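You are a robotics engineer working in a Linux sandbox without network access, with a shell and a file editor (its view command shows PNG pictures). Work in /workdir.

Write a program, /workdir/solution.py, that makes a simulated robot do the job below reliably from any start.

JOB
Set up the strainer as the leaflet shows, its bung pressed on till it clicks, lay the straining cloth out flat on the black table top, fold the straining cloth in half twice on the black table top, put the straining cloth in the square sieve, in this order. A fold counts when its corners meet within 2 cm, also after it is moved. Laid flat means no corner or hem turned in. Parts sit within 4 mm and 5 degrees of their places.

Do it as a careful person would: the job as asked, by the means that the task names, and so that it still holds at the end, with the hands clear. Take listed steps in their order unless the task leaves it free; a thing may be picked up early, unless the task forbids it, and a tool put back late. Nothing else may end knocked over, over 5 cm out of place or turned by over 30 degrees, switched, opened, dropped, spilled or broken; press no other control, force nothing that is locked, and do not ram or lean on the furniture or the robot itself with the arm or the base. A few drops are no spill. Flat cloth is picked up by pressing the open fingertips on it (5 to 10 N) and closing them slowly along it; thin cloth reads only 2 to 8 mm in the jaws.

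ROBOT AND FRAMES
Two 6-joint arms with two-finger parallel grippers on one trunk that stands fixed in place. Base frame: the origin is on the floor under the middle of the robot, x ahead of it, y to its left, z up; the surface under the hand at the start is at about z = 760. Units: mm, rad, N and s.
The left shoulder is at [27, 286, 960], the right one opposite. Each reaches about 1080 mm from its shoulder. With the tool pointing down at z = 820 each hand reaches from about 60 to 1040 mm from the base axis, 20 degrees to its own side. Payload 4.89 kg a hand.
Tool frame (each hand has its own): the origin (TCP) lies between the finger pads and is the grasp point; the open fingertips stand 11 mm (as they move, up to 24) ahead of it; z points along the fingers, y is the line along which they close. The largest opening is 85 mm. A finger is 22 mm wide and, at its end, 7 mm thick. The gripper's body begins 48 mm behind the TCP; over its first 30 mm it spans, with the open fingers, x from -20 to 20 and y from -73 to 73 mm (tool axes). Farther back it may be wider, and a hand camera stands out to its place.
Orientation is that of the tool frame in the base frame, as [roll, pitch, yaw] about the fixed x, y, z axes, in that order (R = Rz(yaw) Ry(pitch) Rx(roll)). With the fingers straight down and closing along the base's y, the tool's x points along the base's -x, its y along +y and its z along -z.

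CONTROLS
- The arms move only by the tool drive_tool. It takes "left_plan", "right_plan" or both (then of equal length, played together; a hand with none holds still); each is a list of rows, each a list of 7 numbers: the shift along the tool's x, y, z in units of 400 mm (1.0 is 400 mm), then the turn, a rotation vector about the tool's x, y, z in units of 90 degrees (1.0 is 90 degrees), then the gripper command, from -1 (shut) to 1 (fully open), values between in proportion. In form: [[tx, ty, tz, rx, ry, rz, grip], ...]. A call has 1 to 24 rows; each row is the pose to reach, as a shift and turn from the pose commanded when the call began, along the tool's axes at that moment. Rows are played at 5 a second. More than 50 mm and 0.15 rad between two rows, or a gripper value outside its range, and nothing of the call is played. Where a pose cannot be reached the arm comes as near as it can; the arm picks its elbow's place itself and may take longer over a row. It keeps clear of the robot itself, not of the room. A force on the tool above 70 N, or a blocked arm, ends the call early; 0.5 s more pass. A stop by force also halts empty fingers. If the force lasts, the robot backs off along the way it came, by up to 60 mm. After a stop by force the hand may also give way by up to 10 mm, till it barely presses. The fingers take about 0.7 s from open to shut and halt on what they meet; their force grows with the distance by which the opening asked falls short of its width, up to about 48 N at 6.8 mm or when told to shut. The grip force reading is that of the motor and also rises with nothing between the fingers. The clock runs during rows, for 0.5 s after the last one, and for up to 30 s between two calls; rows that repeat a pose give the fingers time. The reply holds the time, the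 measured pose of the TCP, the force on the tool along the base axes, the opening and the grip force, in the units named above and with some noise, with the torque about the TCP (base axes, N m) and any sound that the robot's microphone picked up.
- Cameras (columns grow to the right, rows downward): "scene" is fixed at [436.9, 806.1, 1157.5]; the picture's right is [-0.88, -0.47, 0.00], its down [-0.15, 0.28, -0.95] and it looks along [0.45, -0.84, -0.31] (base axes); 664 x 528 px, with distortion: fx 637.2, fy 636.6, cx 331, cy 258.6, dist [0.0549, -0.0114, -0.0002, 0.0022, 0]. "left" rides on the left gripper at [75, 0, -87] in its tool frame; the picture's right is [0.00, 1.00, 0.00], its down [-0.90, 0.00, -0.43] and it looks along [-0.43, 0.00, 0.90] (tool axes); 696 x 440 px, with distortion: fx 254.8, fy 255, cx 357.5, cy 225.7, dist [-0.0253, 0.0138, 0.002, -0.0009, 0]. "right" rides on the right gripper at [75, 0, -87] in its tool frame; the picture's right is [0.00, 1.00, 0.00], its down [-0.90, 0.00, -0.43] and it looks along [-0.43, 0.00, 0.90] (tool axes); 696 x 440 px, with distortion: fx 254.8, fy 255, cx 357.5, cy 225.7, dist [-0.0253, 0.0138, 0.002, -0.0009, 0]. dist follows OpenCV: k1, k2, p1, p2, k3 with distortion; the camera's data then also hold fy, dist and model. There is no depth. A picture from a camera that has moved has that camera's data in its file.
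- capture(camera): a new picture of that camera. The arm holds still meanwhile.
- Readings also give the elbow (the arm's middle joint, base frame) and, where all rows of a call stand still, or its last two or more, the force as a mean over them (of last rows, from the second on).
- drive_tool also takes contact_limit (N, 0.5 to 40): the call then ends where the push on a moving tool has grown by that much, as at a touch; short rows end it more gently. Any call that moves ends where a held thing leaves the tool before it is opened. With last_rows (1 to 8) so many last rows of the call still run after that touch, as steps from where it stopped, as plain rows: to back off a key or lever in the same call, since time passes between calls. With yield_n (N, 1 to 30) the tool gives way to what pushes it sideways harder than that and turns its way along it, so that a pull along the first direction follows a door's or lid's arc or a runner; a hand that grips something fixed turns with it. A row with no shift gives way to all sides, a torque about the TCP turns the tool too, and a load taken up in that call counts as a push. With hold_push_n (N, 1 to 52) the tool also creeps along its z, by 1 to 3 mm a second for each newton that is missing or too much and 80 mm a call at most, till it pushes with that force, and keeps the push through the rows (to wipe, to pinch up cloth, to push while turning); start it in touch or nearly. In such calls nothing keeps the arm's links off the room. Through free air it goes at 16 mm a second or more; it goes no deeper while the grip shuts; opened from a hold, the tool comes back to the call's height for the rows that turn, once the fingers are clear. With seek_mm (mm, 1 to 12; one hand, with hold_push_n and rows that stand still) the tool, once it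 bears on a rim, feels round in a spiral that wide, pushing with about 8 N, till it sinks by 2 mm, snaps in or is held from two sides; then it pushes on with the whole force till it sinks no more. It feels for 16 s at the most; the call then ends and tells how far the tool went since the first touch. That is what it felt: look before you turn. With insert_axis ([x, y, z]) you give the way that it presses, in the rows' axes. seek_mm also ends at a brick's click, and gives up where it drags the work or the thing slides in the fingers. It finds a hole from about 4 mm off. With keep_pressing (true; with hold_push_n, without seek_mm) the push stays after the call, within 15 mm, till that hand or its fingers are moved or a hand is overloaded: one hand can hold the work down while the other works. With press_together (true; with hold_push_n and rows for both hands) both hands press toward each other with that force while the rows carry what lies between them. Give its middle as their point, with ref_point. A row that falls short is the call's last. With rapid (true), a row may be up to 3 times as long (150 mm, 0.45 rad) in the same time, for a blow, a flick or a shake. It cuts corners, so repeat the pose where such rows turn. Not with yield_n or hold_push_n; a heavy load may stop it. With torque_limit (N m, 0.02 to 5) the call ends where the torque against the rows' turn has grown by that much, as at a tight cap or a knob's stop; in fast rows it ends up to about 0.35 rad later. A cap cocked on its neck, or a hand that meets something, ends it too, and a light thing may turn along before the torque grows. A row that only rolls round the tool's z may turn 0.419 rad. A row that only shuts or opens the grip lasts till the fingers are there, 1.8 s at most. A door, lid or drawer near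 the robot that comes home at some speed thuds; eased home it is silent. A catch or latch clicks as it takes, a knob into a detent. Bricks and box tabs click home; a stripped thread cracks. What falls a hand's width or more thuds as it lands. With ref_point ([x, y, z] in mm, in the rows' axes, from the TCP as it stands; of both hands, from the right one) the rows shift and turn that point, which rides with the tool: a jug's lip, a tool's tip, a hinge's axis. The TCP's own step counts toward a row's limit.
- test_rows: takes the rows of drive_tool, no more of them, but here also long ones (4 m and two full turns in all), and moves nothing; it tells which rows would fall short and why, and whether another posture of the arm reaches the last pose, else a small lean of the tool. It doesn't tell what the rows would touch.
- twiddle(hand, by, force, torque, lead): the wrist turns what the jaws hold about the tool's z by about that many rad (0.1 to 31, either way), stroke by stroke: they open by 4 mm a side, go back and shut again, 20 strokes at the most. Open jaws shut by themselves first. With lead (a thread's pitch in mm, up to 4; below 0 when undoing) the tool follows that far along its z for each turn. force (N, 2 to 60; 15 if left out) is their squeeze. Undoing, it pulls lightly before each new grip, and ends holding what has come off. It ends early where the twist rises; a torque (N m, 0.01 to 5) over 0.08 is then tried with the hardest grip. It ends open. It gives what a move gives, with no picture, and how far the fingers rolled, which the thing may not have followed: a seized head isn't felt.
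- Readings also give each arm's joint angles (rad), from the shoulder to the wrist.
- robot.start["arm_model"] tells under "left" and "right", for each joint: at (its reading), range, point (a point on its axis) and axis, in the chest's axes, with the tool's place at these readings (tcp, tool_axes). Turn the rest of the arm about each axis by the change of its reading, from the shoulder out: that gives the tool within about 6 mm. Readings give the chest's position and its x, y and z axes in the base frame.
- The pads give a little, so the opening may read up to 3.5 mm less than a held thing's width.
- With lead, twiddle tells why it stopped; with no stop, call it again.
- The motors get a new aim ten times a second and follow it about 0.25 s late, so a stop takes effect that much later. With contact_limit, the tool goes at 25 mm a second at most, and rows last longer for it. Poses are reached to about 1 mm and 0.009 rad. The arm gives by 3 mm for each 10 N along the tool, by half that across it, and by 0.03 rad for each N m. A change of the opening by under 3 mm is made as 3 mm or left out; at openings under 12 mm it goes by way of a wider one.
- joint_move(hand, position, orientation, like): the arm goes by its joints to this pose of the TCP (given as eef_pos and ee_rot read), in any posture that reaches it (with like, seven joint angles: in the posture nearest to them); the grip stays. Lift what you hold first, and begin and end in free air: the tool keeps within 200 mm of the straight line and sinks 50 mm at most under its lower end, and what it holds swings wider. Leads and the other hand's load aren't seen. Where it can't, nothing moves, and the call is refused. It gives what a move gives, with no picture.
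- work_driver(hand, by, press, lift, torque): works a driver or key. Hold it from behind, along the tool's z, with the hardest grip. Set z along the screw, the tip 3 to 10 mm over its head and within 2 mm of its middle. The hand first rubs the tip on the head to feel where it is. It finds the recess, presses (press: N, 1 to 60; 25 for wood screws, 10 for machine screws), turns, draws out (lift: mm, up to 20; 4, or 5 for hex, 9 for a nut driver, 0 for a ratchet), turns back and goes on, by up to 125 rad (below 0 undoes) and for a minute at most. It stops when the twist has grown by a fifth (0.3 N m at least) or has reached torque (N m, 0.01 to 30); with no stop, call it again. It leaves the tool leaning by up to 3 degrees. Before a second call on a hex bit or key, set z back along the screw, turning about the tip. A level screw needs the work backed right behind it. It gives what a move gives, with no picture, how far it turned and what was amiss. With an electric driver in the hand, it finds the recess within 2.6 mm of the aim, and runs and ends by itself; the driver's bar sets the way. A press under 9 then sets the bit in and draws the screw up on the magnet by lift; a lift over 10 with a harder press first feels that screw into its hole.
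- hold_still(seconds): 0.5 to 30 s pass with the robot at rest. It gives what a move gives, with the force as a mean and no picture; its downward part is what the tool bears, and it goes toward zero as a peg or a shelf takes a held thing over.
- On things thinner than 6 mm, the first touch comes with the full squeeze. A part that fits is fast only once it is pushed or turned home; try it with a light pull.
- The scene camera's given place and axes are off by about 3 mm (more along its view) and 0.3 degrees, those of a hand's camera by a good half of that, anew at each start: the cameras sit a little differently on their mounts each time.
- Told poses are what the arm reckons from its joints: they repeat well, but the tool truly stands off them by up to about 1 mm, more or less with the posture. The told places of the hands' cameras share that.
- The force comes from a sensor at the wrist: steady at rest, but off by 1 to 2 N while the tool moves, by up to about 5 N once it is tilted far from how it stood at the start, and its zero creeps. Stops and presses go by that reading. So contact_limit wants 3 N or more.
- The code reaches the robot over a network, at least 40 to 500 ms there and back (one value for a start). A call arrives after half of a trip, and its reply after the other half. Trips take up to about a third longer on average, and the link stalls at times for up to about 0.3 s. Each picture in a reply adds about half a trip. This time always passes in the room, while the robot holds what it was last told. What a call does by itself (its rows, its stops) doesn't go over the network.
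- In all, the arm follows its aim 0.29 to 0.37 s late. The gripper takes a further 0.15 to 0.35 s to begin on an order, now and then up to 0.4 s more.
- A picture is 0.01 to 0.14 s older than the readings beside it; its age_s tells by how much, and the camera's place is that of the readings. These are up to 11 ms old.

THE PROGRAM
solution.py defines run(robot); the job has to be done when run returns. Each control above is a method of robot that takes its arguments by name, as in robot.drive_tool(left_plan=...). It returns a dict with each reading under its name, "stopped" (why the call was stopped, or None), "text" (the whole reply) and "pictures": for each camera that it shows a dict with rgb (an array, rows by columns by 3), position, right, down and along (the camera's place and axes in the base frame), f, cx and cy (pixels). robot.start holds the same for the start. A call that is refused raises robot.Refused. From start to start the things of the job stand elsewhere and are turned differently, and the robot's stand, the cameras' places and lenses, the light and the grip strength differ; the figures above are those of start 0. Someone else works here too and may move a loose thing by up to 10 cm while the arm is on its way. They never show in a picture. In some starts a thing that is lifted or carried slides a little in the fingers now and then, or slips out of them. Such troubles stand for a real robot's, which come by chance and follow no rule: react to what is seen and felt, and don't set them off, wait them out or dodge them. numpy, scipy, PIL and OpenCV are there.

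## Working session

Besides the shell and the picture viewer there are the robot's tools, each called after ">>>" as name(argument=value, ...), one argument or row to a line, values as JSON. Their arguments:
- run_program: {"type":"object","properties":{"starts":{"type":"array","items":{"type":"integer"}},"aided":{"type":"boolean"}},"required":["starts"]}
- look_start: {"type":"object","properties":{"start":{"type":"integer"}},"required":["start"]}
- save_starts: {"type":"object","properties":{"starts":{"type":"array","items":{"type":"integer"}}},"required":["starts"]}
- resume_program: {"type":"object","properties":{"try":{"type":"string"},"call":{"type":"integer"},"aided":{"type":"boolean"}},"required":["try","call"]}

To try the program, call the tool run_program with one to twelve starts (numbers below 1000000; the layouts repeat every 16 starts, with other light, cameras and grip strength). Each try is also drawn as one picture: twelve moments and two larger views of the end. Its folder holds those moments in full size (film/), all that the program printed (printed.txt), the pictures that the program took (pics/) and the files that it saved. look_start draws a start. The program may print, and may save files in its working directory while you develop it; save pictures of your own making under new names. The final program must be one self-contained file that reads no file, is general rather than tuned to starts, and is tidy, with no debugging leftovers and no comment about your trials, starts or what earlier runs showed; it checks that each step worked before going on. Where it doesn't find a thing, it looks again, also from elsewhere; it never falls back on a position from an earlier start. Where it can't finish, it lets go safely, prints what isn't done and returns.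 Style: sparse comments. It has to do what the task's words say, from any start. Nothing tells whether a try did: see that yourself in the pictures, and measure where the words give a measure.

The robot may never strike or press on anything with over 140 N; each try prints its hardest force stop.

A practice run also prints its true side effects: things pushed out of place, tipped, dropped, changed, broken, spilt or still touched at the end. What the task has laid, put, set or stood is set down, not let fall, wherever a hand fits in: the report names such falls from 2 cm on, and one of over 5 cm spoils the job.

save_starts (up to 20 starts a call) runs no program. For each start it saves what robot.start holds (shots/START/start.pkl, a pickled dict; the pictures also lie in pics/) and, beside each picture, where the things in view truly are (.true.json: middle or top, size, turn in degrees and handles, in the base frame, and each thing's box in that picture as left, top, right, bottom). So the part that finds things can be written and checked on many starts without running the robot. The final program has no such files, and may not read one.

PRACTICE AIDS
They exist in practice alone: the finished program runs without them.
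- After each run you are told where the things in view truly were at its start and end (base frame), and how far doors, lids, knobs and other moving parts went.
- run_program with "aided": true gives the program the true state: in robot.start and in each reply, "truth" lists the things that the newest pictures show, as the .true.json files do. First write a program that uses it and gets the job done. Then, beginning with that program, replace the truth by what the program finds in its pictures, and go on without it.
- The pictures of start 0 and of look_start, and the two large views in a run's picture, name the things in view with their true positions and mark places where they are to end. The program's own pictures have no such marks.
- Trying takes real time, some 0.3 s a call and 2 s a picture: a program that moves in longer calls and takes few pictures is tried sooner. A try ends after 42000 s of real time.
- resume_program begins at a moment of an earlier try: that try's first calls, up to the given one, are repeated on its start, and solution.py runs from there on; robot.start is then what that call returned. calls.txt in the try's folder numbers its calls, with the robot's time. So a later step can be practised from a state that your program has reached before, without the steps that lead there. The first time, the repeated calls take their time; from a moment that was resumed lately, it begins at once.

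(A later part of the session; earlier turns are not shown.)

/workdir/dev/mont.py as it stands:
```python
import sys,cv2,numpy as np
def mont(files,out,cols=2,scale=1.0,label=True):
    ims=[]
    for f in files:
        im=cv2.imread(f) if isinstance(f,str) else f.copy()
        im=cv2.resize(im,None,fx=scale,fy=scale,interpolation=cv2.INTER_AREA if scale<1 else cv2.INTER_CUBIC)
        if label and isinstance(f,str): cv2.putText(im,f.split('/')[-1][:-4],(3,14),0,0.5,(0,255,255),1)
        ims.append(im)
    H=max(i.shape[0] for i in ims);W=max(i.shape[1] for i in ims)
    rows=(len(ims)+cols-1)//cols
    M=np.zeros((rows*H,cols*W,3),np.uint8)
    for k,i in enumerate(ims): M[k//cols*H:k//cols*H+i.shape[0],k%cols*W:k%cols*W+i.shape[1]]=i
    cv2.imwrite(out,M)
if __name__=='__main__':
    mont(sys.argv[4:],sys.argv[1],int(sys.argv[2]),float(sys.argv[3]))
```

```bash
cd /workdir; cat dev/b_view.py dev/d_table.py; cat dev/t.py
```

```text
# ---------------------------------------------------------------- pictures

class View:
    """A picture, its camera, and the pixels that the gripper doesn't hide."""

    def __init__(self, pic, opening=None, mount=None):
        self.rgb = np.ascontiguousarray(pic["rgb"])
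        u, _, vt = np.linalg.svd(np.array([pic["right"], pic["down"], pic["along"]], float))
        self.told = np.array(pic["position"], float), u @ vt
        self.K = np.array([[pic["f"], 0, pic["cx"]], [0, pic.get("fy", pic["f"]), pic["cy"]], [0, 0, 1.0]])
        self.dist = np.array(pic.get("dist", np.zeros(5)), float)
        self.remount(np.zeros(6) if mount is None else mount)
        self.clear = np.full(self.rgb.shape[:2], 255, np.uint8)
        self.clear[:3] = self.clear[-3:] = self.clear[:, :3] = self.clear[:, -3:] = 0
        if opening is not None:
            self.tool = self.told[1].T @ CAMERA_AXES
            self.tcp = self.told[0] - self.tool @ CAMERA_AT
            self.hide_gripper(opening)
        self.colour = self.balanced()
        self.grey = self.colour.mean(2)

    def remount(self, mount):
        """Applies the camera's mounting error: a shift and a turn in its own axes."""
        pos, axes = self.told
        self.pos, self.axes = pos + mount[:3] @ axes, turn(mount[3:]) @ axes

    def hide(self, points, margin=9):
        hull = cv2.convexHull(np.clip(self.project(points), -2000, 2000).astype(np.int32))
        cv2.fillConvexPoly(self.clear, hull, 0)
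        cv2.polylines(self.clear, [hull], True, 0, 2 * margin)

    def hide_gripper(self, opening):
        w, tip = opening / 2, tip_length(opening)
        for s in (-1, 1):
            pad = box_corners((-11, 11), (s * w, s * (w + 8)), (tip, tip - 38))
            back = box_corners((-13, 13), (s * (w + 2), s * (w + 18)), (tip - 22, tip - 48))
            joint = box_corners((-18, 18), (s * (w + 2), s * (w + 34)), (tip - 44, tip - 52))
            root = box_corners((-18, 18), (s * 10, s * 68), (-78,))
            for part in (pad, back, np.vstack([joint, root])):
                self.hide(self.tcp + part @ self.tool.T)
        self.hide(self.tcp + box_corners((-30, 25), (-30, 30), (-66, -90)) @ self.tool.T)
        if opening < 30:
            self.hide(self.tcp + box_corners((-18, 18), (-20, 20), (-26, -60)) @ self.tool.T)

    def balanced(self):
        """The picture with the table's grey made neutral."""
        img = self.rgb.astype(np.float32)
        px = cv2.blur(img, (5, 5))[::4, ::4][self.clear[::4, ::4] > 0] + 1
        ratio = np.log(px / px.mean(1, keepdims=True))
        level = px.mean(1)
        plain = (np.ptp(ratio, axis=1) < 0.45) & (level > 25) & (level < np.percentile(level, 70))
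        cast = np.median(ratio[plain], axis=0) if plain.sum() > 50 else np.zeros(3)
        return img * np.exp(-cast).astype(np.float32)

    def project(self, points):
        c = (np.asarray(points, float) - self.pos) @ self.axes.T
        depth = np.maximum(c[..., 2], 1e-3)
        x, y = np.clip(c[..., 0] / depth, -4, 4), np.clip(c[..., 1] / depth, -4, 4)
        k1, k2, p1, p2, k3 = self.dist
        r2 = np.minimum(x * x + y * y, 3.2)
        gain = 1 + r2 * (k1 + r2 * (k2 + r2 * k3))
        u = x * gain + 2 * p1 * x * y + p2 * (r2 + 2 * x * x)
        v = y * gain + p1 * (r2 + 2 * y * y) + 2 * p2 * x * y
        return np.stack([self.K[0, 0] * u + self.K[0, 2], self.K[1, 1] * v + self.K[1, 2]], -1)

    def rays(self, px):
        px = np.asarray(px, float)
        flat = cv2.undistortPoints(px.reshape(-1, 1, 2), self.K, self.dist).reshape(-1, 2)
        d = np.c_[flat, np.ones(len(flat))] @ self.axes
        return (d / np.linalg.norm(d, axis=1, keepdims=True)).reshape(*px.shape[:-1], 3)

    def on_plane(self, px, z):
        d = self.rays(px)
        return self.pos + d * ((z - self.pos[2]) / np.minimum(d[..., 2:], -1e-3))

    def pick(self, image, px):
        px = np.asarray(px, np.float32)
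        flat = px if px.ndim == 3 else px.reshape(1, -1, 2)
        out = cv2.remap(image, flat[..., 0], flat[..., 1], cv2.INTER_LINEAR)
        return out if px.ndim == 3 else out[0]

    def sample(self, image, points):
        return self.pick(image, self.project(points))

    def sees(self, points):
        return self.sample(self.clear, points) > 250

    def tint(self, channel):
        """How far one colour stands above the other two, as a share of the brightness."""
        img = cv2.GaussianBlur(self.colour, (0, 0), 0.7)
        return (img[..., channel] - np.delete(img, channel, 2).max(2)) / (img.max(2) + 15)


class Grid:
    """A raster over the table: rows run along x, columns along y."""

    def __init__(self, low, high, step):
        self.low, self.step = np.array(low[:2], float), step
        self.shape = tuple(int(n) for n in np.ceil((np.array(high[:2]) - self.low) / step))
        self.xy = self.low + step * np.stack(np.indices(self.shape), -1)

    def plane(self, z):
        return np.dstack([self.xy, np.full(self.shape, z)])

    def cell(self, xy):
        return (np.asarray(xy, float)[..., :2] - self.low) / self.step

    def place(self, cell):
        return self.low + self.step * np.asarray(cell, float)

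    def value(self, image, xy, outside=0):
        cells = np.moveaxis(np.atleast_2d(self.cell(xy)), -1, 0)
        return ndimage.map_coordinates(image, cells, order=0, cval=outside)

    def polygon(self, corners):
        mask = np.zeros(self.shape, np.uint8)
        cv2.fillPoly(mask, [np.round(self.cell(corners)[:, ::-1] * 16).astype(np.int32)], 1, shift=4)
        return mask > 0


def blobs(mask, least):
    """The mask's connected parts of at least so many pixels, the largest first."""
    count, labels, stats, _ = cv2.connectedComponentsWithStats(mask.astype(np.uint8))
    order = sorted(range(1, count), key=lambda i: -stats[i, cv2.CC_STAT_AREA])
    return [labels == i for i in order if stats[i, cv2.CC_STAT_AREA] >= least]


def disc(radius):
    return cv2.getStructuringElement(cv2.MORPH_ELLIPSE, (2 * int(radius) + 1,) * 2)


def morph(mask, how, radius):
    return cv2.morphologyEx(mask.astype(np.uint8), how, disc(radius)) > 0


def find_edges(view, image, points, outward, reach):
    """For outline points: where the image falls off most steeply going outward, within reach pixels."""
    px = view.project(points)
    normal = view.project(points + outward) - px
    along = view.project(points + np.cross(UP, outward)) - px
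    along /= np.linalg.norm(along, axis=1, keepdims=True) + 1e-9
    normal -= along * (normal * along).sum(1, keepdims=True)
    normal /= np.linalg.norm(normal, axis=1, keepdims=True) + 1e-9
    steps = np.arange(-reach - 1, reach + 1.01, 0.25)
    line = px[:, None] + steps[:, None] * normal[:, None]
    profile = sum(view.pick(image, line + k * along[:, None]) for k in (-1.5, -0.5, 0.5, 1.5)) / 4
    fall = -ndimage.gaussian_filter1d(profile, 2.5, axis=1, order=1, mode="nearest") * 4
    best = 4 + np.argmax(fall[:, 4:-4] * (1 - 0.4 * (steps[4:-4] / reach) ** 2), axis=1)
    rows = np.arange(len(px))
    for _ in range(3):
        best = np.clip(best + np.argmax([fall[rows, best + k] for k in (-1, 0, 1)], axis=0) - 1, 1, len(steps) - 2)
    a, b, c = (fall[rows, best + k] for k in (-1, 0, 1))
    offset = steps[best] + 0.25 * np.clip(0.5 * (a - c) / np.minimum(a - 2 * b + c, -1e-9), -1, 1)
    seen = view.pick(view.clear, line).min(1) > 250
    return px + offset[:, None] * normal, normal, np.where(seen, b, np.nan)


def fit_outline(views, images, outline, start, spread, least, reaches, mount=None):
    """Fits outline(pose, view) -> (points, outward) to the pictures; with mount, the camera's place too.

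    Returns the pose, the mount, and the share of the visible outline that lies on an edge."""
    n = len(start)
    # The last unknown is the number of pixels by which blur widens the outline.
    prior = np.r_[start, [] if mount is None else np.zeros(6), 0.0]
    spread = np.r_[spread, [] if mount is None else [2.5, 2.5, 4.0, 0.004, 0.004, 0.004], 0.4]
    x, share = np.r_[start, [] if mount is None else mount, 0.0], 0.0

    def misses(x):
        out = []
        for view, (px, normal, use) in zip(views, found):
            if mount is not None:
                view.remount(x[n:-1])
            out.append(((view.project(outline(x[:n], view)[0][use]) - px[use]) * normal[use]).sum(1))
        return np.concatenate(out) + x[-1]

    def cost(x):
        r = misses(x) / scale
        return np.r_[0.5 * np.sign(r) * np.sqrt(np.log1p(r * r)), (x - prior) / spread]

    for reach in reaches:
        found, visible = [], 0
        for view, image in zip(views, images):
            px, normal, strength = find_edges(view, image, *outline(x[:n], view), reach)
            found.append((px, normal, np.nan_to_num(strength) > least))
            visible += np.isfinite(strength).sum()
        if sum(use.sum() for _, _, use in found) < 15:
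            return x[:n], x[n:-1], 0.0
        scale = max(0.3, reach / 6)
        x = least_squares(cost, x, x_scale=spread, max_nfev=25).x
        share = (np.abs(misses(x)) < 1.0).sum() / visible
    _S["grow"] = x[-1]
    return x[:n], x[n:-1], share

# ---------------------------------------------------------------- the table

class Table:
    """What stands where on the table, as a map of heights."""

    def __init__(self):
        self.grid = Grid((150, -800), (1250, 850), 3.0)
        self.top = np.zeros(self.grid.shape, bool)
        self.things = {}
        self.leaflet = np.zeros(self.grid.shape)

    def mark(self, name, corners, height):
        self.things[name] = self.grid.polygon(corners), height

    def heights(self, without=(), margin=0.0):
        out = self.leaflet.copy()
        for name, (mask, height) in self.things.items():
            if name not in without:
                out = np.maximum(out, mask * height)
        if margin:
            out = cv2.dilate(out, disc(np.ceil(margin / self.grid.step)))
        return TABLE + out

    def bare(self, without=()):
        return self.top & (self.heights(without) <= TABLE)

    def room(self, without=()):
        """The distance from each cell to the nearest thing or edge."""
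        return ndimage.distance_transform_edt(np.pad(self.bare(without), 1))[1:-1, 1:-1] * self.grid.step

    def zone(self, view, without=()):
        """The pixels in which only the table top, the cloth or the things named can show."""
        rows, cols = np.indices(view.grey.shape)
        px = np.dstack([cols, rows])[::2, ::2].astype(float)
        heights = self.heights(("cloth", *without), 6.0)
        ok = self.grid.value(morph(self.top, cv2.MORPH_ERODE, 1), view.on_plane(px, TABLE))
        for z in TABLE + np.array([0.5, 20, 40, 60, 84]):
            ok &= self.grid.value(heights, view.on_plane(px, z), 0) < z
        return cv2.resize(ok.astype(np.uint8), view.grey.shape[::-1], interpolation=cv2.INTER_NEAREST) > 0

    def find_top(self, views):
        """The top ends toward the robot where the floor begins to show."""
        grid = self.grid
        floor = []
        for v in views:
            c = cv2.GaussianBlur(v.colour, (0, 0), 1.0)
            floor.append(((c[..., 0] - c[..., 2]) / (c.mean(2) + 10) > 0.17) & (v.tint(0) < 0.25))
        shows = np.zeros(grid.shape, bool)
        for v, mask in zip(views, floor):
            shows |= common_mask([v], [mask], grid, TABLE)
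        shows = morph(shows, cv2.MORPH_OPEN, 2)
        x, y = grid.xy[:, 0, 0], grid.xy[0, :, 1]
        middle = np.abs(y - 50) < 400
        rows = np.flatnonzero((shows[:, middle].mean(1) > 0.3) & (x < 560))
        if not len(rows):
            return False
        band = np.abs(x - x[rows[-1]]) < 40
        ends = [(y[j], x[np.flatnonzero(shows[:, j] & band)[-1]]) for j in np.flatnonzero(middle)
                if (shows[:, j] & band).any()]
        ends = np.array(ends)
        line = least_squares(lambda k: k[0] + k[1] * ends[:, 0] - ends[:, 1], [x[rows[-1]], 0], loss="cauchy", f_scale=3).x
        self.top = grid.xy[..., 0] > line[0] + line[1] * grid.xy[..., 1] + 4
        self.top &= grid.xy[..., 0] < line[0] + TABLE_DEPTH
        return True

    def trim_top(self):
        """Sideways, only the stretch that things stand on is known to be table."""
        y = self.grid.xy[..., 1]
        taken = y[self.things["board"][0] | self.things["pan"][0]]
        self.top &= (y > taken.min()) & (y < taken.max() + 15)

    def find_board(self, views):
        grid = self.grid
        masks = [np.maximum(v.tint(2), v.tint(1)) > 0.1 for v in views]
        plane = grid.plane(TABLE + BOARD_HEIGHT)
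        votes = sum((v.sample(v.tint(2), plane) > 0.12) * v.sees(plane) * 1.0 for v in views)
        blue = (votes > 0) & common_mask(views, [morph(m, cv2.MORPH_CLOSE, 8) for m in masks], grid, plane[0, 0, 2], 1)
        blue = morph(morph(blue & (grid.xy[..., 0] > grid.xy[self.top][:, 0].min()), cv2.MORPH_OPEN, 2), cv2.MORPH_CLOSE, 6)
        found = blobs(blue, 25000 / grid.step ** 2)
        if not found:
            return False
        self.mark("board", cv2.boxPoints(cv2.minAreaRect(grid.xy[found[0]].astype(np.float32))), RAIL_HEIGHT)
        return True

    def find_leaflet(self, views):
        """The leaflet's foot is the long straight step from the dark table to white paper."""
        grid = self.grid
        plane = grid.plane(TABLE + 2)
        total, count = np.zeros(grid.shape, np.float32), np.zeros(grid.shape, np.float32)
        for v in views:
            level = np.log(v.sample(whiteness(v), plane) + 20)
            seen = morph(v.sees(plane), cv2.MORPH_ERODE, 3)
            total += np.clip(np.roll(level, -2, 0) - np.roll(level, 2, 0), 0, 0.7) * seen
            count += seen
        step = total / np.maximum(count, 1) * (grid.xy[..., 0] < grid.xy[self.top][:, 0].max() - 60)
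        step *= grid.xy[..., 0] > 560
        best = (0.3, None, 0.0)
        for yaw in np.radians(np.arange(-20, 21, 1.0)):
            kernel = np.zeros((151, 151), np.float32)
            ends = 75 + np.outer([-1, 1], toward(yaw + np.pi / 2)[:2]) * 210 / grid.step
            cv2.line(kernel, *(tuple(int(round(16 * c)) for c in e[::-1]) for e in ends), 1.0, 1, shift=4)
            score = cv2.filter2D(step.astype(np.float32), -1, kernel / kernel.sum())
            cell = np.unravel_index(np.argmax(score), grid.shape)
            if score[cell] > best[0]:
                best = score[cell], grid.place(cell), yaw
        if best[1] is None:
            return False
        behind, aside = np.moveaxis((grid.xy - best[1]) @ turn(UP * best[2])[:2, :2], -1, 0)
        self.leaflet = np.clip(behind * 2.0 + 12, 0, 270) * ((behind > -4) & (np.abs(aside) < 222))
        return True

    def cloth_in(self, views):
        """The cloth's footprint on the map, or None."""
        masks = [cloth_mask(v, self.zone(v)) for v in views]
        found = blobs(morph(common_mask(views, masks, self.grid, TABLE + 4, 1), cv2.MORPH_OPEN, 1), 8000 / self.grid.step ** 2)
        return found[0] if found else None

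import sys,glob,json,pickle,time
sys.path.insert(0,'/workdir/dev')
for _f in sorted(glob.glob('/workdir/dev/[a-y]_*.py')): exec(compile(open(_f).read(),_f,'exec'))
from mont import mont
_S={}
np.set_printoptions(precision=2,suppress=True,linewidth=200)
def load(f,mount=None,opening=85):
    d=pickle.load(open(f,'rb'))
    pic,r=d[0],d[1]
    if len(d)>2:
        opening=d[2]
        if mount is None: mount=d[3]
    v=View(pic,None if pic['rgb'].shape[0]==528 else opening,mount);v.reply=r
    return v
def things(r,name): return [t for t in r['truth'] if t['name']==name and 'centre' in t]
def bgr(v): return v.rgb[...,::-1].copy()
def dots(im,px,col=(0,0,255),r=1):
    for p in np.atleast_2d(px):
        if np.isfinite(p).all(): cv2.circle(im,(int(p[0]*16),int(p[1]*16)),r*16,col,-1,cv2.LINE_AA,4)
    return im
class Run:
    def __init__(s,d):
        s.d=d if '/' in d else glob.glob(f'/workdir/runs/{d}')[0]
        s.meta=pickle.load(open(s.d+'/meta.pkl','rb'));s.files=sorted(glob.glob(s.d+'/pics/*.png'),key=lambda f:int(f.split('/')[-1].split('_')[0]))[-len(s.meta):]
    def __len__(s): return len(s.meta)
    def __getitem__(s,n):
        n=n-1 if n>0 else n
        m=s.meta[n];pic=dict(m['pic']);pic['rgb']=cv2.imread(s.files[n])[...,::-1]
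        v=View(pic,m['opening'],m['mount']);v.meta=m;v.truth=m['truth'];return v
    def show(s,ns,out='/workdir/tmp/a.png',cols=3,scale=.7):
        ims=[]
        for n in ns:
            im=cv2.imread(s.files[n-1 if n>0 else n]);cv2.putText(im,f'p{n}',(5,22),0,.8,(0,255,255),2);ims.append(im)
        mont(ims,out,cols,scale)
def topview(v,c,half=230,step=1.6,z=762):
    g=Grid((c[0]-half,c[1]-half),(c[0]+half,c[1]+half),step)
    im=np.ascontiguousarray(v.sample(v.rgb,g.plane(z))[::-1,::-1,::-1])
    to=lambda xy:(np.array(g.shape)-1-g.cell(xy))[...,::-1]
    return im,to
def sheet(pattern,tags,out='/workdir/tmp/a.png',cols=6,half=230,step=1.8,centre=None):
    ims=[]
    runs=sorted(glob.glob('/workdir/runs/'+pattern),key=lambda d:(d.split('/')[-1][:3],int(d.split('start')[-1])))
    for tag in tags:
        for d in runs:
            r=Run(d)
            for n,m in enumerate(r.meta):
                if m.get('tag')==tag:
                    v=r[n+1];t=[t for t in (v.truth or []) if t['name']=='straining cloth']
                    if m['cam']=='scene':
                        c=v.project(np.array(t[0]['centre'])).astype(int);s=int(half/step)
                        im=cv2.getRectSubPix(bgr(v),(2*s,2*s),(float(c[0]),float(c[1])))
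                    else:
                        im,to=topview(v,t[0]['centre'] if t else centre,half,step)
                        for i,k in enumerate(t[0]['own_corners'] if t else []):
                            p=to(v.on_plane(v.project(np.array(k)),762));dots(im,p,(0,0,255),2);cv2.putText(im,str(i),(int(p[0])+3,int(p[1])-3),0,.45,(255,0,0),1)
                    cv2.putText(im,f"{d.split('start')[-1]} {tag} p{n+1}",(3,14),0,.45,(0,255,255),1);ims.append(im)
    mont(ims,out,cols,1)
def table_of(r):
    views=[r[n] for n in range(1,5)]
    b=Bench.__new__(Bench);b.table=Table();t=b.table
    pan=search_pan(views);t.find_top(views);t.find_board(views);t.find_leaflet(views);b.set_pan(pan);t.trim_top()
    return t
def cloth_truth(v):
    t=[t for t in (v.truth or []) if t['name']=='straining cloth']
    return t[0] if t else None
def story(d,out='/workdir/tmp/a.png',cols=6,step=2.2,first=1,half=250,ret=False):
    r=Run(d);ims=[];last=None
    for n,m in enumerate(r.meta):
        if n+1<first or not m.get('tag'): continue
        v=r[n+1];t=cloth_truth(v)
        if t is None: continue
        im,to=topview(v,t['centre'],half,step)
        for i,k in enumerate(t['own_corners']):
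            p=to(v.on_plane(v.project(np.array(k)),762));dots(im,p,(0,0,255),2);cv2.putText(im,str(i),(int(p[0])+3,int(p[1])-3),0,.45,(255,0,0),1)
        cv2.putText(im,f"{d.split('start')[-1]} {m['tag']} p{n+1} {t['lies_open']}",(3,14),0,.45,(0,255,255),1);ims.append(im)
    if ret: return ims
    mont(ims,out,cols,1)
```

>>> run_program(
  starts=[13,12,9,10,14,3],
  aided=true,
)

```text
start 13: the program ran to its end; ended at 782 s after 407 calls; force stops 0; side effects: none; picture: runs/043_start13/film.png
truly, at the start (base frame, mm): straining pan middle [719.0, 371.0, 790.0], turned -17.0 degrees; support bar middle [494.0, -309.0, 781.0], turned -85.0 degrees; support bar middle [540.0, -305.0, 781.0], turned -85.0 degrees; support bar middle [585.0, -301.0, 781.0], turned -85.0 degrees; square sieve middle [774.0, -347.0, 786.0], turned -131.0 degrees; drain bung middle [423.0, 261.0, 772.0], turned -119.0 degrees; straining cloth middle [659.0, 8.0, 782.0], its own corners [[626.0, -18.0, 761.0], [708.0, -55.0, 761.0], [724.0, 2.0, 818.0], [543.0, 118.0, 761.0]], 26% lying open; black table top top [675.0, 100.0, 760.0], turned 0.0 degrees; square sieve top [774.0, -347.0, 772.0], turned -131.0 degrees; sieve board middle [661.0, -294.0, 768.0], turned -85.0 degrees; aluminium guide bar middle [700.0, 630.0, 769.0], turned -2.0 degrees
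truly, at the end (base frame, mm): straining pan middle [718.0, 371.0, 790.0], turned -17.0 degrees; support bar middle [700.0, 305.0, 803.0], turned 163.0 degrees; support bar middle [718.0, 371.0, 803.0], turned -17.0 degrees; support bar middle [739.0, 438.0, 803.0], turned -17.0 degrees; square sieve middle [718.0, 370.0, 827.0], turned 163.0 degrees; straining cloth middle [501.0, 15.0, 762.0], its own corners [[640.0, -136.0, 779.0], [651.0, 152.0, 770.0], [345.0, 175.0, 764.0], [355.0, -141.0, 761.0]], 94% lying open; black table top top [675.0, 100.0, 760.0], turned 0.0 degrees; square sieve top [718.0, 370.0, 813.0], turned -17.0 degrees; sieve board middle [661.0, -294.0, 768.0], turned -85.0 degrees; strainer leaflet middle [979.0, 80.0, 893.0], turned -90.0 degrees
<run_path>.GiveUp: no success with the cloth

start 12: the program ran to its end; ended at 388 s after 236 calls; force stops 0; side effects: none; picture: runs/043_start12/film.png
truly, at the start (base frame, mm): straining pan middle [727.0, 451.0, 790.0], turned 103.0 degrees; support bar middle [528.0, -228.0, 781.0], turned -103.0 degrees; support bar middle [572.0, -239.0, 781.0], turned -103.0 degrees; support bar middle [617.0, -250.0, 781.0], turned -103.0 degrees; square sieve middle [807.0, -313.0, 786.0], turned 33.0 degrees; drain bung middle [527.0, 192.0, 772.0], turned -175.0 degrees; straining cloth middle [718.0, 46.0, 780.0], its own corners [[692.0, 30.0, 761.0], [756.0, -39.0, 761.0], [773.0, 38.0, 816.0], [611.0, 144.0, 761.0]], 23% lying open; black table top top [725.0, 100.0, 760.0], turned 0.0 degrees; square sieve top [807.0, -313.0, 772.0], turned 33.0 degrees; sieve board middle [691.0, -268.0, 768.0], turned -103.0 degrees; aluminium guide bar middle [750.0,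 630.0, 769.0], turned -2.0 degrees
truly, at the end (base frame, mm): straining pan middle [727.0, 451.0, 790.0], turned 103.0 degrees; support bar middle [659.0, 436.0, 803.0], turned -77.0 degrees; support bar middle [726.0, 451.0, 803.0], turned -77.0 degrees; support bar middle [795.0, 466.0, 803.0], turned -78.0 degrees; square sieve middle [727.0, 451.0, 827.0], turned 12.0 degrees; straining cloth middle [718.0, 47.0, 777.0], its own corners [[691.0, 29.0, 761.0], [757.0, -40.0, 761.0], [767.0, 40.0, 813.0], [611.0, 144.0, 761.0]], 24% lying open; black table top top [725.0, 100.0, 760.0], turned 0.0 degrees; square sieve top [727.0, 451.0, 813.0], turned 102.0 degrees; sieve board middle [691.0, -268.0, 768.0], turned -103.0 degrees; strainer leaflet middle [1027.0, 112.0, 893.0], turned -89.0 degrees
<run_path>.GiveUp: dev cap

start 9: the program ran to its end; ended at 633 s after 336 calls; force stops 0; side effects: none; picture: runs/043_start9/film.png
truly, at the start (base frame, mm): straining pan middle [709.0, 381.0, 790.0], turned 85.0 degrees; support bar middle [436.0, -344.0, 781.0], turned -92.0 degrees; support bar middle [481.0, -345.0, 781.0], turned -92.0 degrees; support bar middle [527.0, -347.0, 781.0], turned -92.0 degrees; square sieve middle [721.0, -437.0, 786.0], turned -57.0 degrees; drain bung middle [530.0, 333.0, 772.0], turned -34.0 degrees; straining cloth middle [670.0, -17.0, 781.0], its own corners [[660.0, -47.0, 767.0], [764.0, -8.0, 774.0], [735.0, 29.0, 761.0], [525.0, -21.0, 761.0]], 28% lying open; black table top top [625.0, 50.0, 760.0], turned 0.0 degrees; square sieve top [721.0, -437.0, 772.0], turned -57.0 degrees; sieve board middle [603.0, -349.0, 768.0], turned -92.0 degrees; aluminium guide bar middle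 [650.0, 580.0, 769.0], turned -2.0 degrees; strainer leaflet middle [916.0, -45.0, 893.0], turned -89.0 degrees
truly, at the end (base frame, mm): straining pan middle [709.0, 381.0, 790.0], turned 85.0 degrees; support bar middle [780.0, 375.0, 803.0], turned -95.0 degrees; support bar middle [710.0, 381.0, 803.0], turned -95.0 degrees; support bar middle [640.0, 386.0, 803.0], turned -95.0 degrees; square sieve middle [709.0, 380.0, 827.0], turned -95.0 degrees; straining cloth middle [522.0, 58.0, 763.0], its own corners [[601.0, -14.0, 761.0], [591.0, -18.0, 761.0], [598.0, -18.0, 771.0], [601.0, -10.0, 763.0]], 27% lying open; black table top top [625.0, 50.0, 760.0], turned 0.0 degrees; square sieve top [709.0, 380.0, 813.0], turned 85.0 degrees; sieve board middle [603.0, -349.0, 768.0], turned -92.0 degrees
<run_path>.GiveUp: no success with the cloth

start 10: the program ran to its end; ended at 716 s after 329 calls; force stops 0; side effects: none; picture: runs/043_start10/film.png
truly, at the start (base frame, mm): straining pan middle [518.0, 347.0, 790.0], turned 6.0 degrees; support bar middle [401.0, -375.0, 781.0], turned -80.0 degrees; support bar middle [446.0, -367.0, 781.0], turned -80.0 degrees; support bar middle [491.0, -358.0, 781.0], turned -80.0 degrees; square sieve middle [719.0, -381.0, 786.0], turned -30.0 degrees; drain bung middle [409.0, 85.0, 772.0], turned 19.0 degrees; straining cloth middle [664.0, 48.0, 779.0], its own corners [[634.0, 30.0, 761.0], [719.0, 2.0, 761.0], [773.0, 80.0, 761.0], [589.0, 144.0, 761.0]], 27% lying open; black table top top [625.0, 100.0, 760.0], turned 0.0 degrees; square sieve top [719.0, -381.0, 772.0], turned -30.0 degrees; sieve board middle [566.0, -345.0, 768.0], turned -80.0 degrees; aluminium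 guide bar middle [650.0, 630.0, 769.0], turned -2.0 degrees; strainer leaflet middle [868.0, 82.0, 893.0], turned -94.0 degrees
truly, at the end (base frame, mm): straining pan middle [518.0, 348.0, 790.0], turned 6.0 degrees; support bar middle [525.0, 279.0, 803.0], turned -174.0 degrees; support bar middle [518.0, 348.0, 803.0], turned -174.0 degrees; support bar middle [510.0, 417.0, 803.0], turned -174.0 degrees; square sieve middle [519.0, 346.0, 827.0], turned 5.0 degrees; straining cloth middle [520.0, 59.0, 764.0], its own corners [[600.0, -16.0, 761.0], [599.0, -6.0, 761.0], [590.0, -20.0, 761.0], [594.0, -15.0, 768.0]], 26% lying open; black table top top [625.0, 100.0, 760.0], turned 0.0 degrees; square sieve top [519.0, 346.0, 813.0], turned 5.0 degrees; sieve board middle [566.0, -344.0, 768.0], turned -80.0 degrees; strainer leaflet middle [868.0, 82.0, 893.0], turned -94.0 degrees
<run_path>.GiveUp: no success with the cloth

start 14: the program ran to its end; ended at 760 s after 383 calls; force stops 0; side effects: none; picture: runs/043_start14/film.png
truly, at the start (base frame, mm): straining pan middle [761.0, 275.0, 790.0], turned -25.0 degrees; support bar middle [647.0, -467.0, 781.0], turned -83.0 degrees; support bar middle [692.0, -462.0, 781.0], turned -83.0 degrees; support bar middle [738.0, -457.0, 781.0], turned -83.0 degrees; square sieve middle [923.0, -453.0, 786.0], turned -20.0 degrees; drain bung middle [536.0, 3.0, 772.0], turned 159.0 degrees; straining cloth middle [807.0, -68.0, 777.0], its own corners [[798.0, -100.0, 761.0], [885.0, -118.0, 761.0], [905.0, -25.0, 761.0], [662.0, -38.0, 761.0]], 32% lying open; black table top top [775.0, -50.0, 760.0], turned 0.0 degrees; square sieve top [923.0, -453.0, 772.0],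 turned -20.0 degrees; sieve board middle [813.0, -448.0, 768.0], turned -83.0 degrees; aluminium guide bar middle [800.0, 480.0, 769.0], turned -2.0 degrees
truly, at the end (base frame, mm): straining pan middle [761.0, 275.0, 790.0], turned -25.0 degrees; support bar middle [731.0, 212.0, 803.0], turned 155.0 degrees; support bar middle [761.0, 275.0, 803.0], turned -25.0 degrees; support bar middle [790.0, 338.0, 803.0], turned -25.0 degrees; square sieve middle [762.0, 273.0, 827.0], turned -25.0 degrees; straining cloth middle [635.0, 1.0, 762.0], its own corners [[505.0, 183.0, 765.0], [469.0, -122.0, 761.0], [711.0, -164.0, 761.0], [802.0, 124.0, 764.0]], 85% lying open; black table top top [775.0, -50.0, 760.0], turned 0.0 degrees; square sieve top [762.0, 273.0, 813.0], turned -25.0 degrees; sieve board middle [813.0, -448.0, 768.0], turned -83.0 degrees; strainer leaflet middle [1065.0, 7.0, 893.0], turned -90.0 degrees; aluminium guide bar middle [800.0, 480.0, 769.0], turned -2.0 degrees
<run_path>.GiveUp: no success with the cloth

start 3: the program ran to its end; ended at 834 s after 361 calls; force stops 0; side effects: none; picture: runs/043_start3/film.png
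truly, at the start (base frame, mm): straining pan middle [806.0, 313.0, 790.0], turned 170.0 degrees; support bar middle [518.0, -417.0, 781.0], turned -77.0 degrees; support bar middle [563.0, -406.0, 781.0], turned -77.0 degrees; support bar middle [608.0, -396.0, 781.0], turned -77.0 degrees; square sieve middle [835.0, -387.0, 786.0], turned -166.0 degrees; drain bung middle [940.0, 148.0, 772.0], turned 103.0 degrees; straining cloth middle [765.0, -6.0, 777.0], its own corners [[744.0, -32.0, 761.0], [857.0, -81.0, 776.0], [890.0, 14.0, 762.0], [640.0, 73.0, 761.0]], 33% lying open; black table top top [775.0, 50.0, 760.0], turned 0.0 degrees; square sieve top [835.0, -387.0, 772.0], turned -166.0 degrees; sieve board middle [682.0, -378.0, 768.0], turned -77.0 degrees
truly, at the end (base frame, mm): straining pan middle [806.0, 313.0, 790.0], turned 170.0 degrees; support bar middle [795.0, 245.0, 803.0], turned 171.0 degrees; support bar middle [806.0, 314.0, 803.0], turned 171.0 degrees; support bar middle [817.0, 383.0, 803.0], turned 171.0 degrees; square sieve middle [807.0, 313.0, 827.0], turned 171.0 degrees; straining cloth middle [573.0, 54.0, 771.0], its own corners [[601.0, 10.0, 778.0], [497.0, 164.0, 761.0], [623.0, 45.0, 783.0], [628.0, -85.0, 761.0]], 42% lying open; black table top top [775.0, 50.0, 760.0], turned 0.0 degrees; sieve board middle [682.0, -378.0, 768.0], turned -77.0 degrees
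<run_path>.GiveUp: no success with the cloth
```

```bash
cd /workdir; for s in 9 10; do echo == $s; grep -v "would fall\|stops so far" runs/043_start$s/log.txt | awk '/quad/{f=1} f' | grep -v "truth" | cut -c1-260; done
```

```text
== 9
[182 335s p54] quad [[521.0, -23.0], [678.0, -103.0], [765.0, -9.0], [628.0, 81.0]] [176. 128. 164. 149.] [4. 6. 1. 4.] 38.3 0.284 0.0
[182 335s p54] corners [([522, -20], 0.92), ([654, -89], 0.04), ([694, -100], 0.01), ([738, -72], 0.05), ([767, -14], 0.03), ([753, 4], 0.0), ([730, 30], 0.0), ([714, 71], 0.06), ([549, 45], 0.01)] 0.0281072893068449 114.88428311999793
[182 335s p54] ACT hem [522.9  -20.78] [632.83 -54.17]
[194 360s p54] pinched [('left', 1.9), ('right', 1.6)]
[197 370s p54] span 102.7718402928249
[208 388s p57] quad [[432.0, -147.0], [570.0, -98.0], [505.0, 52.0], [343.0, 98.0]] [147. 164. 168. 261.] [ 1. 14.  3.  2.] 53.3 0.373 0.0
[208 388s p57] corners [([429, -147], 0.43), ([558, -95], 0.28), ([543, 7], 0.07), ([504, 60], 0.17), ([405, 95], 0.15), ([340, 95], 0.56)] 0.08143930839262413 177.72332637541834
[208 388s p57] ACT pair [ 429.18 -147.77] [341.    95.73]
[214 403s p57] pinched [('right', 1.9), ('left', 1.6)]
[216 411s p57] span 229.6849804161739
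[227 430s p60] quad [[360.0, -117.0], [650.0, -123.0], [652.0, 192.0], [364.0, 162.0]] [290. 315. 290. 279.] [5. 2. 1. 3.] 16.6 0.896 0.0
[227 430s p60] ACT smooth
[242 459s p62] quad [[352.0, -125.0], [668.0, -130.0], [660.0, 188.0], [346.0, 183.0]] [317. 318. 314. 307.] [1. 4. 1. 3.] 6.3 0.99 0.0
[242 459s p62] ACT fold 1
[248 483s p62] pinched [('right', 1.9), ('left', 1.9)]
[250 489s p62] span 274.8341762103917
[260 504s p65] quad [[434.0, -99.0], [594.0, -102.0], [595.0, 219.0], [434.0, 219.0]] [160. 321. 160. 318.] [1. 4. 1. 1.] 3.1 0.518 0.0
[260 504s p65] ACT fold 2
[271 512s p65]    >> left hand out of reach, approached as far as the arm can: row 24 (row 24: the arm would meet the other arm; short by 9.0 mm and 0.105 rad) | right hand out of reach, approached as far as the arm can: row 24 (row 24: the arm would meet the 
[271 512s p65] the cloth: the right hand can't get there
[278 522s p67] quad [[434.0, -99.0], [594.0, -102.0], [596.0, 220.0], [435.0, 220.0]] [160. 322. 161. 319.] [1. 4. 2. 2.] 3.5 0.517 0.0
[278 522s p67] ACT fold 2
[286 544s p67] pinched [('right', 4.7), ('left', 4.0)]
[288 550s p67] span 114.86065133921177
[296 564s p68]    >> right hand out of reach, approached as far as the arm can: row 8 (row 8: the arm would meet the other arm; short by 12.0 mm and 0.087 rad)
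[296 564s p68] the cloth: the right hand can't get there
[303 570s p70] quad [[442.0, -21.0], [602.0, -22.0], [599.0, 141.0], [439.0, 139.0]] [160. 163. 160. 160.] [3. 5. 4. 3.] 4.2 0.267 0.0
[303 570s p70] ACT transfer
[309 583s p70]    >> stopped in row 7 (left hand): the held thing left the tool; the commanded pose is now the measured one
[309 583s p70] the cloth: stopped in row 7 (left hand): the held thing left the tool; the commanded pose is now the measured one
[313 593s p70] while setting the cloth down: the cloth isn't in the fingers
[322 606s p73] quad [[441.0, -21.0], [602.0, -21.0], [599.0, 141.0], [437.0, 140.0]] [161. 163. 162. 161.] [2. 5. 4. 4.] 5.0 0.269 0.0
[322 606s p73] ACT transfer
[328 618s p73]    >> stopped in row 7 (left hand): the held thing left the tool; the commanded pose is now the measured one
[328 618s p73] the cloth: stopped in row 7 (left hand): the held thing left the tool; the commanded pose is now the measured one
[332 628s p73] while setting the cloth down: the cloth isn't in the fingers
[336 633s p73] Traceback (most recent call last):
  File "solution.py", line 2212, in run
    main(Spy(robot))
    ~~~~^^^^^^^^^^^^
  File "solution.py", line 2223, in main
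    job.do_cloth()
    ~~~~~~~~~~~~^^
  File "solution.py", line 2148, in do_cloth
    self.persist("the cloth", self.cloth_step, _S.get("rounds", 30))
    ~~~~~~~~~~~~^^^^^^^^^^^^^^^^^^^^^^^^^^^^^^^^^^^^^^^^^^^^^^^^^^^^
  File "solution.py", line 1097, in persist
    raise GiveUp(f"no success with {what}")
<run_path>.GiveUp: no success with the cloth

== 10
[184 343s p54] quad [[574.0, 4.0], [728.0, -0.0], [764.0, 121.0], [588.0, 145.0]] [154. 126. 178. 142.] [10.  1.  7.  3.] 37.5 0.27 0.09667673716012085
[184 343s p54] corners [([635, -28], 0.0), ([687, -37], 0.12), ([728, 0], 0.0), ([589, 143], 0.68), ([583, 10], 0.0)] 0.022622812589701582 153.69567925250973
[184 343s p54] ACT hem [589.13 143.97] [742.27 130.92]
[193 350s p54] the cloth: stopped in row 16 (left hand): the arm was blocked (arm near the other arm); the commanded pose is now the measured one
[200 358s p56] quad [[577.0, 6.0], [686.0, -36.0], [764.0, 121.0], [588.0, 145.0]] [117. 175. 178. 139.] [6. 1. 7. 3.] 33.2 0.27 0.10638297872340426
[200 358s p56] corners [([636, -28], 0.0), ([688, -37], 0.1), ([729, 1], 0.0), ([589, 143], 0.75), ([583, 9], 0.0)] 0.022027705477316306 150.26432916692855
[200 358s p56] ACT hem [589.32 143.52] [739.24 133.29]
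[212 404s p56] pinched [('left', 2.0), ('right', 2.4)]
[215 415s p56] span 108.61782659267541
[226 435s p59] quad [[442.0, 29.0], [672.0, -101.0], [659.0, 102.0], [467.0, 183.0]] [264. 203. 208. 156.] [1. 4. 1. 2.] 37.3 0.48 0.0
[226 435s p59] corners [([450, 2], 0.03), ([490, -41], 0.43), ([668, -100], 0.88), ([658, 103], 0.0), ([468, 183], 0.87)] 0.0836719933160277 174.4342389751861
[226 435s p59] ACT pair [490.86 -41.96] [468.03 183.04]
[232 470s p59] pinched [('right', 0.0), ('left', 2.4)]
[235 477s p59] the cloth: the fingers didn't get hold of the cloth
[242 486s p61] quad [[435.0, 34.0], [673.0, -101.0], [660.0, 107.0], [463.0, 186.0]] [274. 209. 212. 155.] [0. 2. 1. 1.] 35.3 0.49 0.0
[242 486s p61] corners [([440, 10], 0.12), ([480, -33], 1.11), ([671, -101], 1.06), ([661, 105], 0.0), ([463, 187], 1.95)] 0.4534712078300556 170.74255001368653
[242 486s p61] ACT pair [480.2  -33.29] [463.76 187.07]
[248 529s p61] pinched [('right', 1.5), ('left', 2.0)]
[250 539s p61] span 247.05150994253515
[261 558s p64] quad [[351.0, -117.0], [648.0, -144.0], [645.0, 167.0], [350.0, 174.0]] [298. 311. 295. 290.] [2. 0. 0. 3.] 9.4 0.933 0.0
[261 558s p64] ACT smooth
[276 586s p66] quad [[340.0, -130.0], [655.0, -142.0], [660.0, 177.0], [343.0, 181.0]] [315. 319. 316. 311.] [2. 2. 4. 1.] 6.6 1.008 0.0
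[276 586s p66] ACT fold 1
[282 624s p66] pinched [('right', 2.4), ('left', 1.5)]
[284 629s p66] span 273.6583409016119
[294 645s p69] quad [[437.0, -130.0], [598.0, -132.0], [595.0, 191.0], [440.0, 186.0]] [161. 323. 155. 316.] [2. 1. 4. 3.] 3.4 0.517 0.0
[294 645s p69] ACT fold 2
[301 652s p69] the cloth: the right hand can't get there
[308 662s p71] quad [[436.0, -130.0], [598.0, -132.0], [596.0, 191.0], [442.0, 187.0]] [161. 323. 154. 318.] [2. 2. 4. 2.] 3.3 0.517 0.0
[308 662s p71] ACT fold 2
[315 691s p71] pinched [('right', 3.6), ('left', 2.4)]
[317 698s p71] span 107.64707965750496
[325 711s p72] the cloth: the left hand can't get there
[329 716s p72] Traceback (most recent call last):
  File "solution.py", line 2212, in run
    main(Spy(robot))
    ~~~~^^^^^^^^^^^^
  File "solution.py", line 2223, in main
    job.do_cloth()
    ~~~~~~~~~~~~^^
  File "solution.py", line 2148, in do_cloth
    self.persist("the cloth", self.cloth_step, _S.get("rounds", 30))
    ~~~~~~~~~~~~^^^^^^^^^^^^^^^^^^^^^^^^^^^^^^^^^^^^^^^^^^^^^^^^^^^^
  File "solution.py", line 1097, in persist
    raise GiveUp(f"no success with {what}")
<run_path>.GiveUp: no success with the cloth
```

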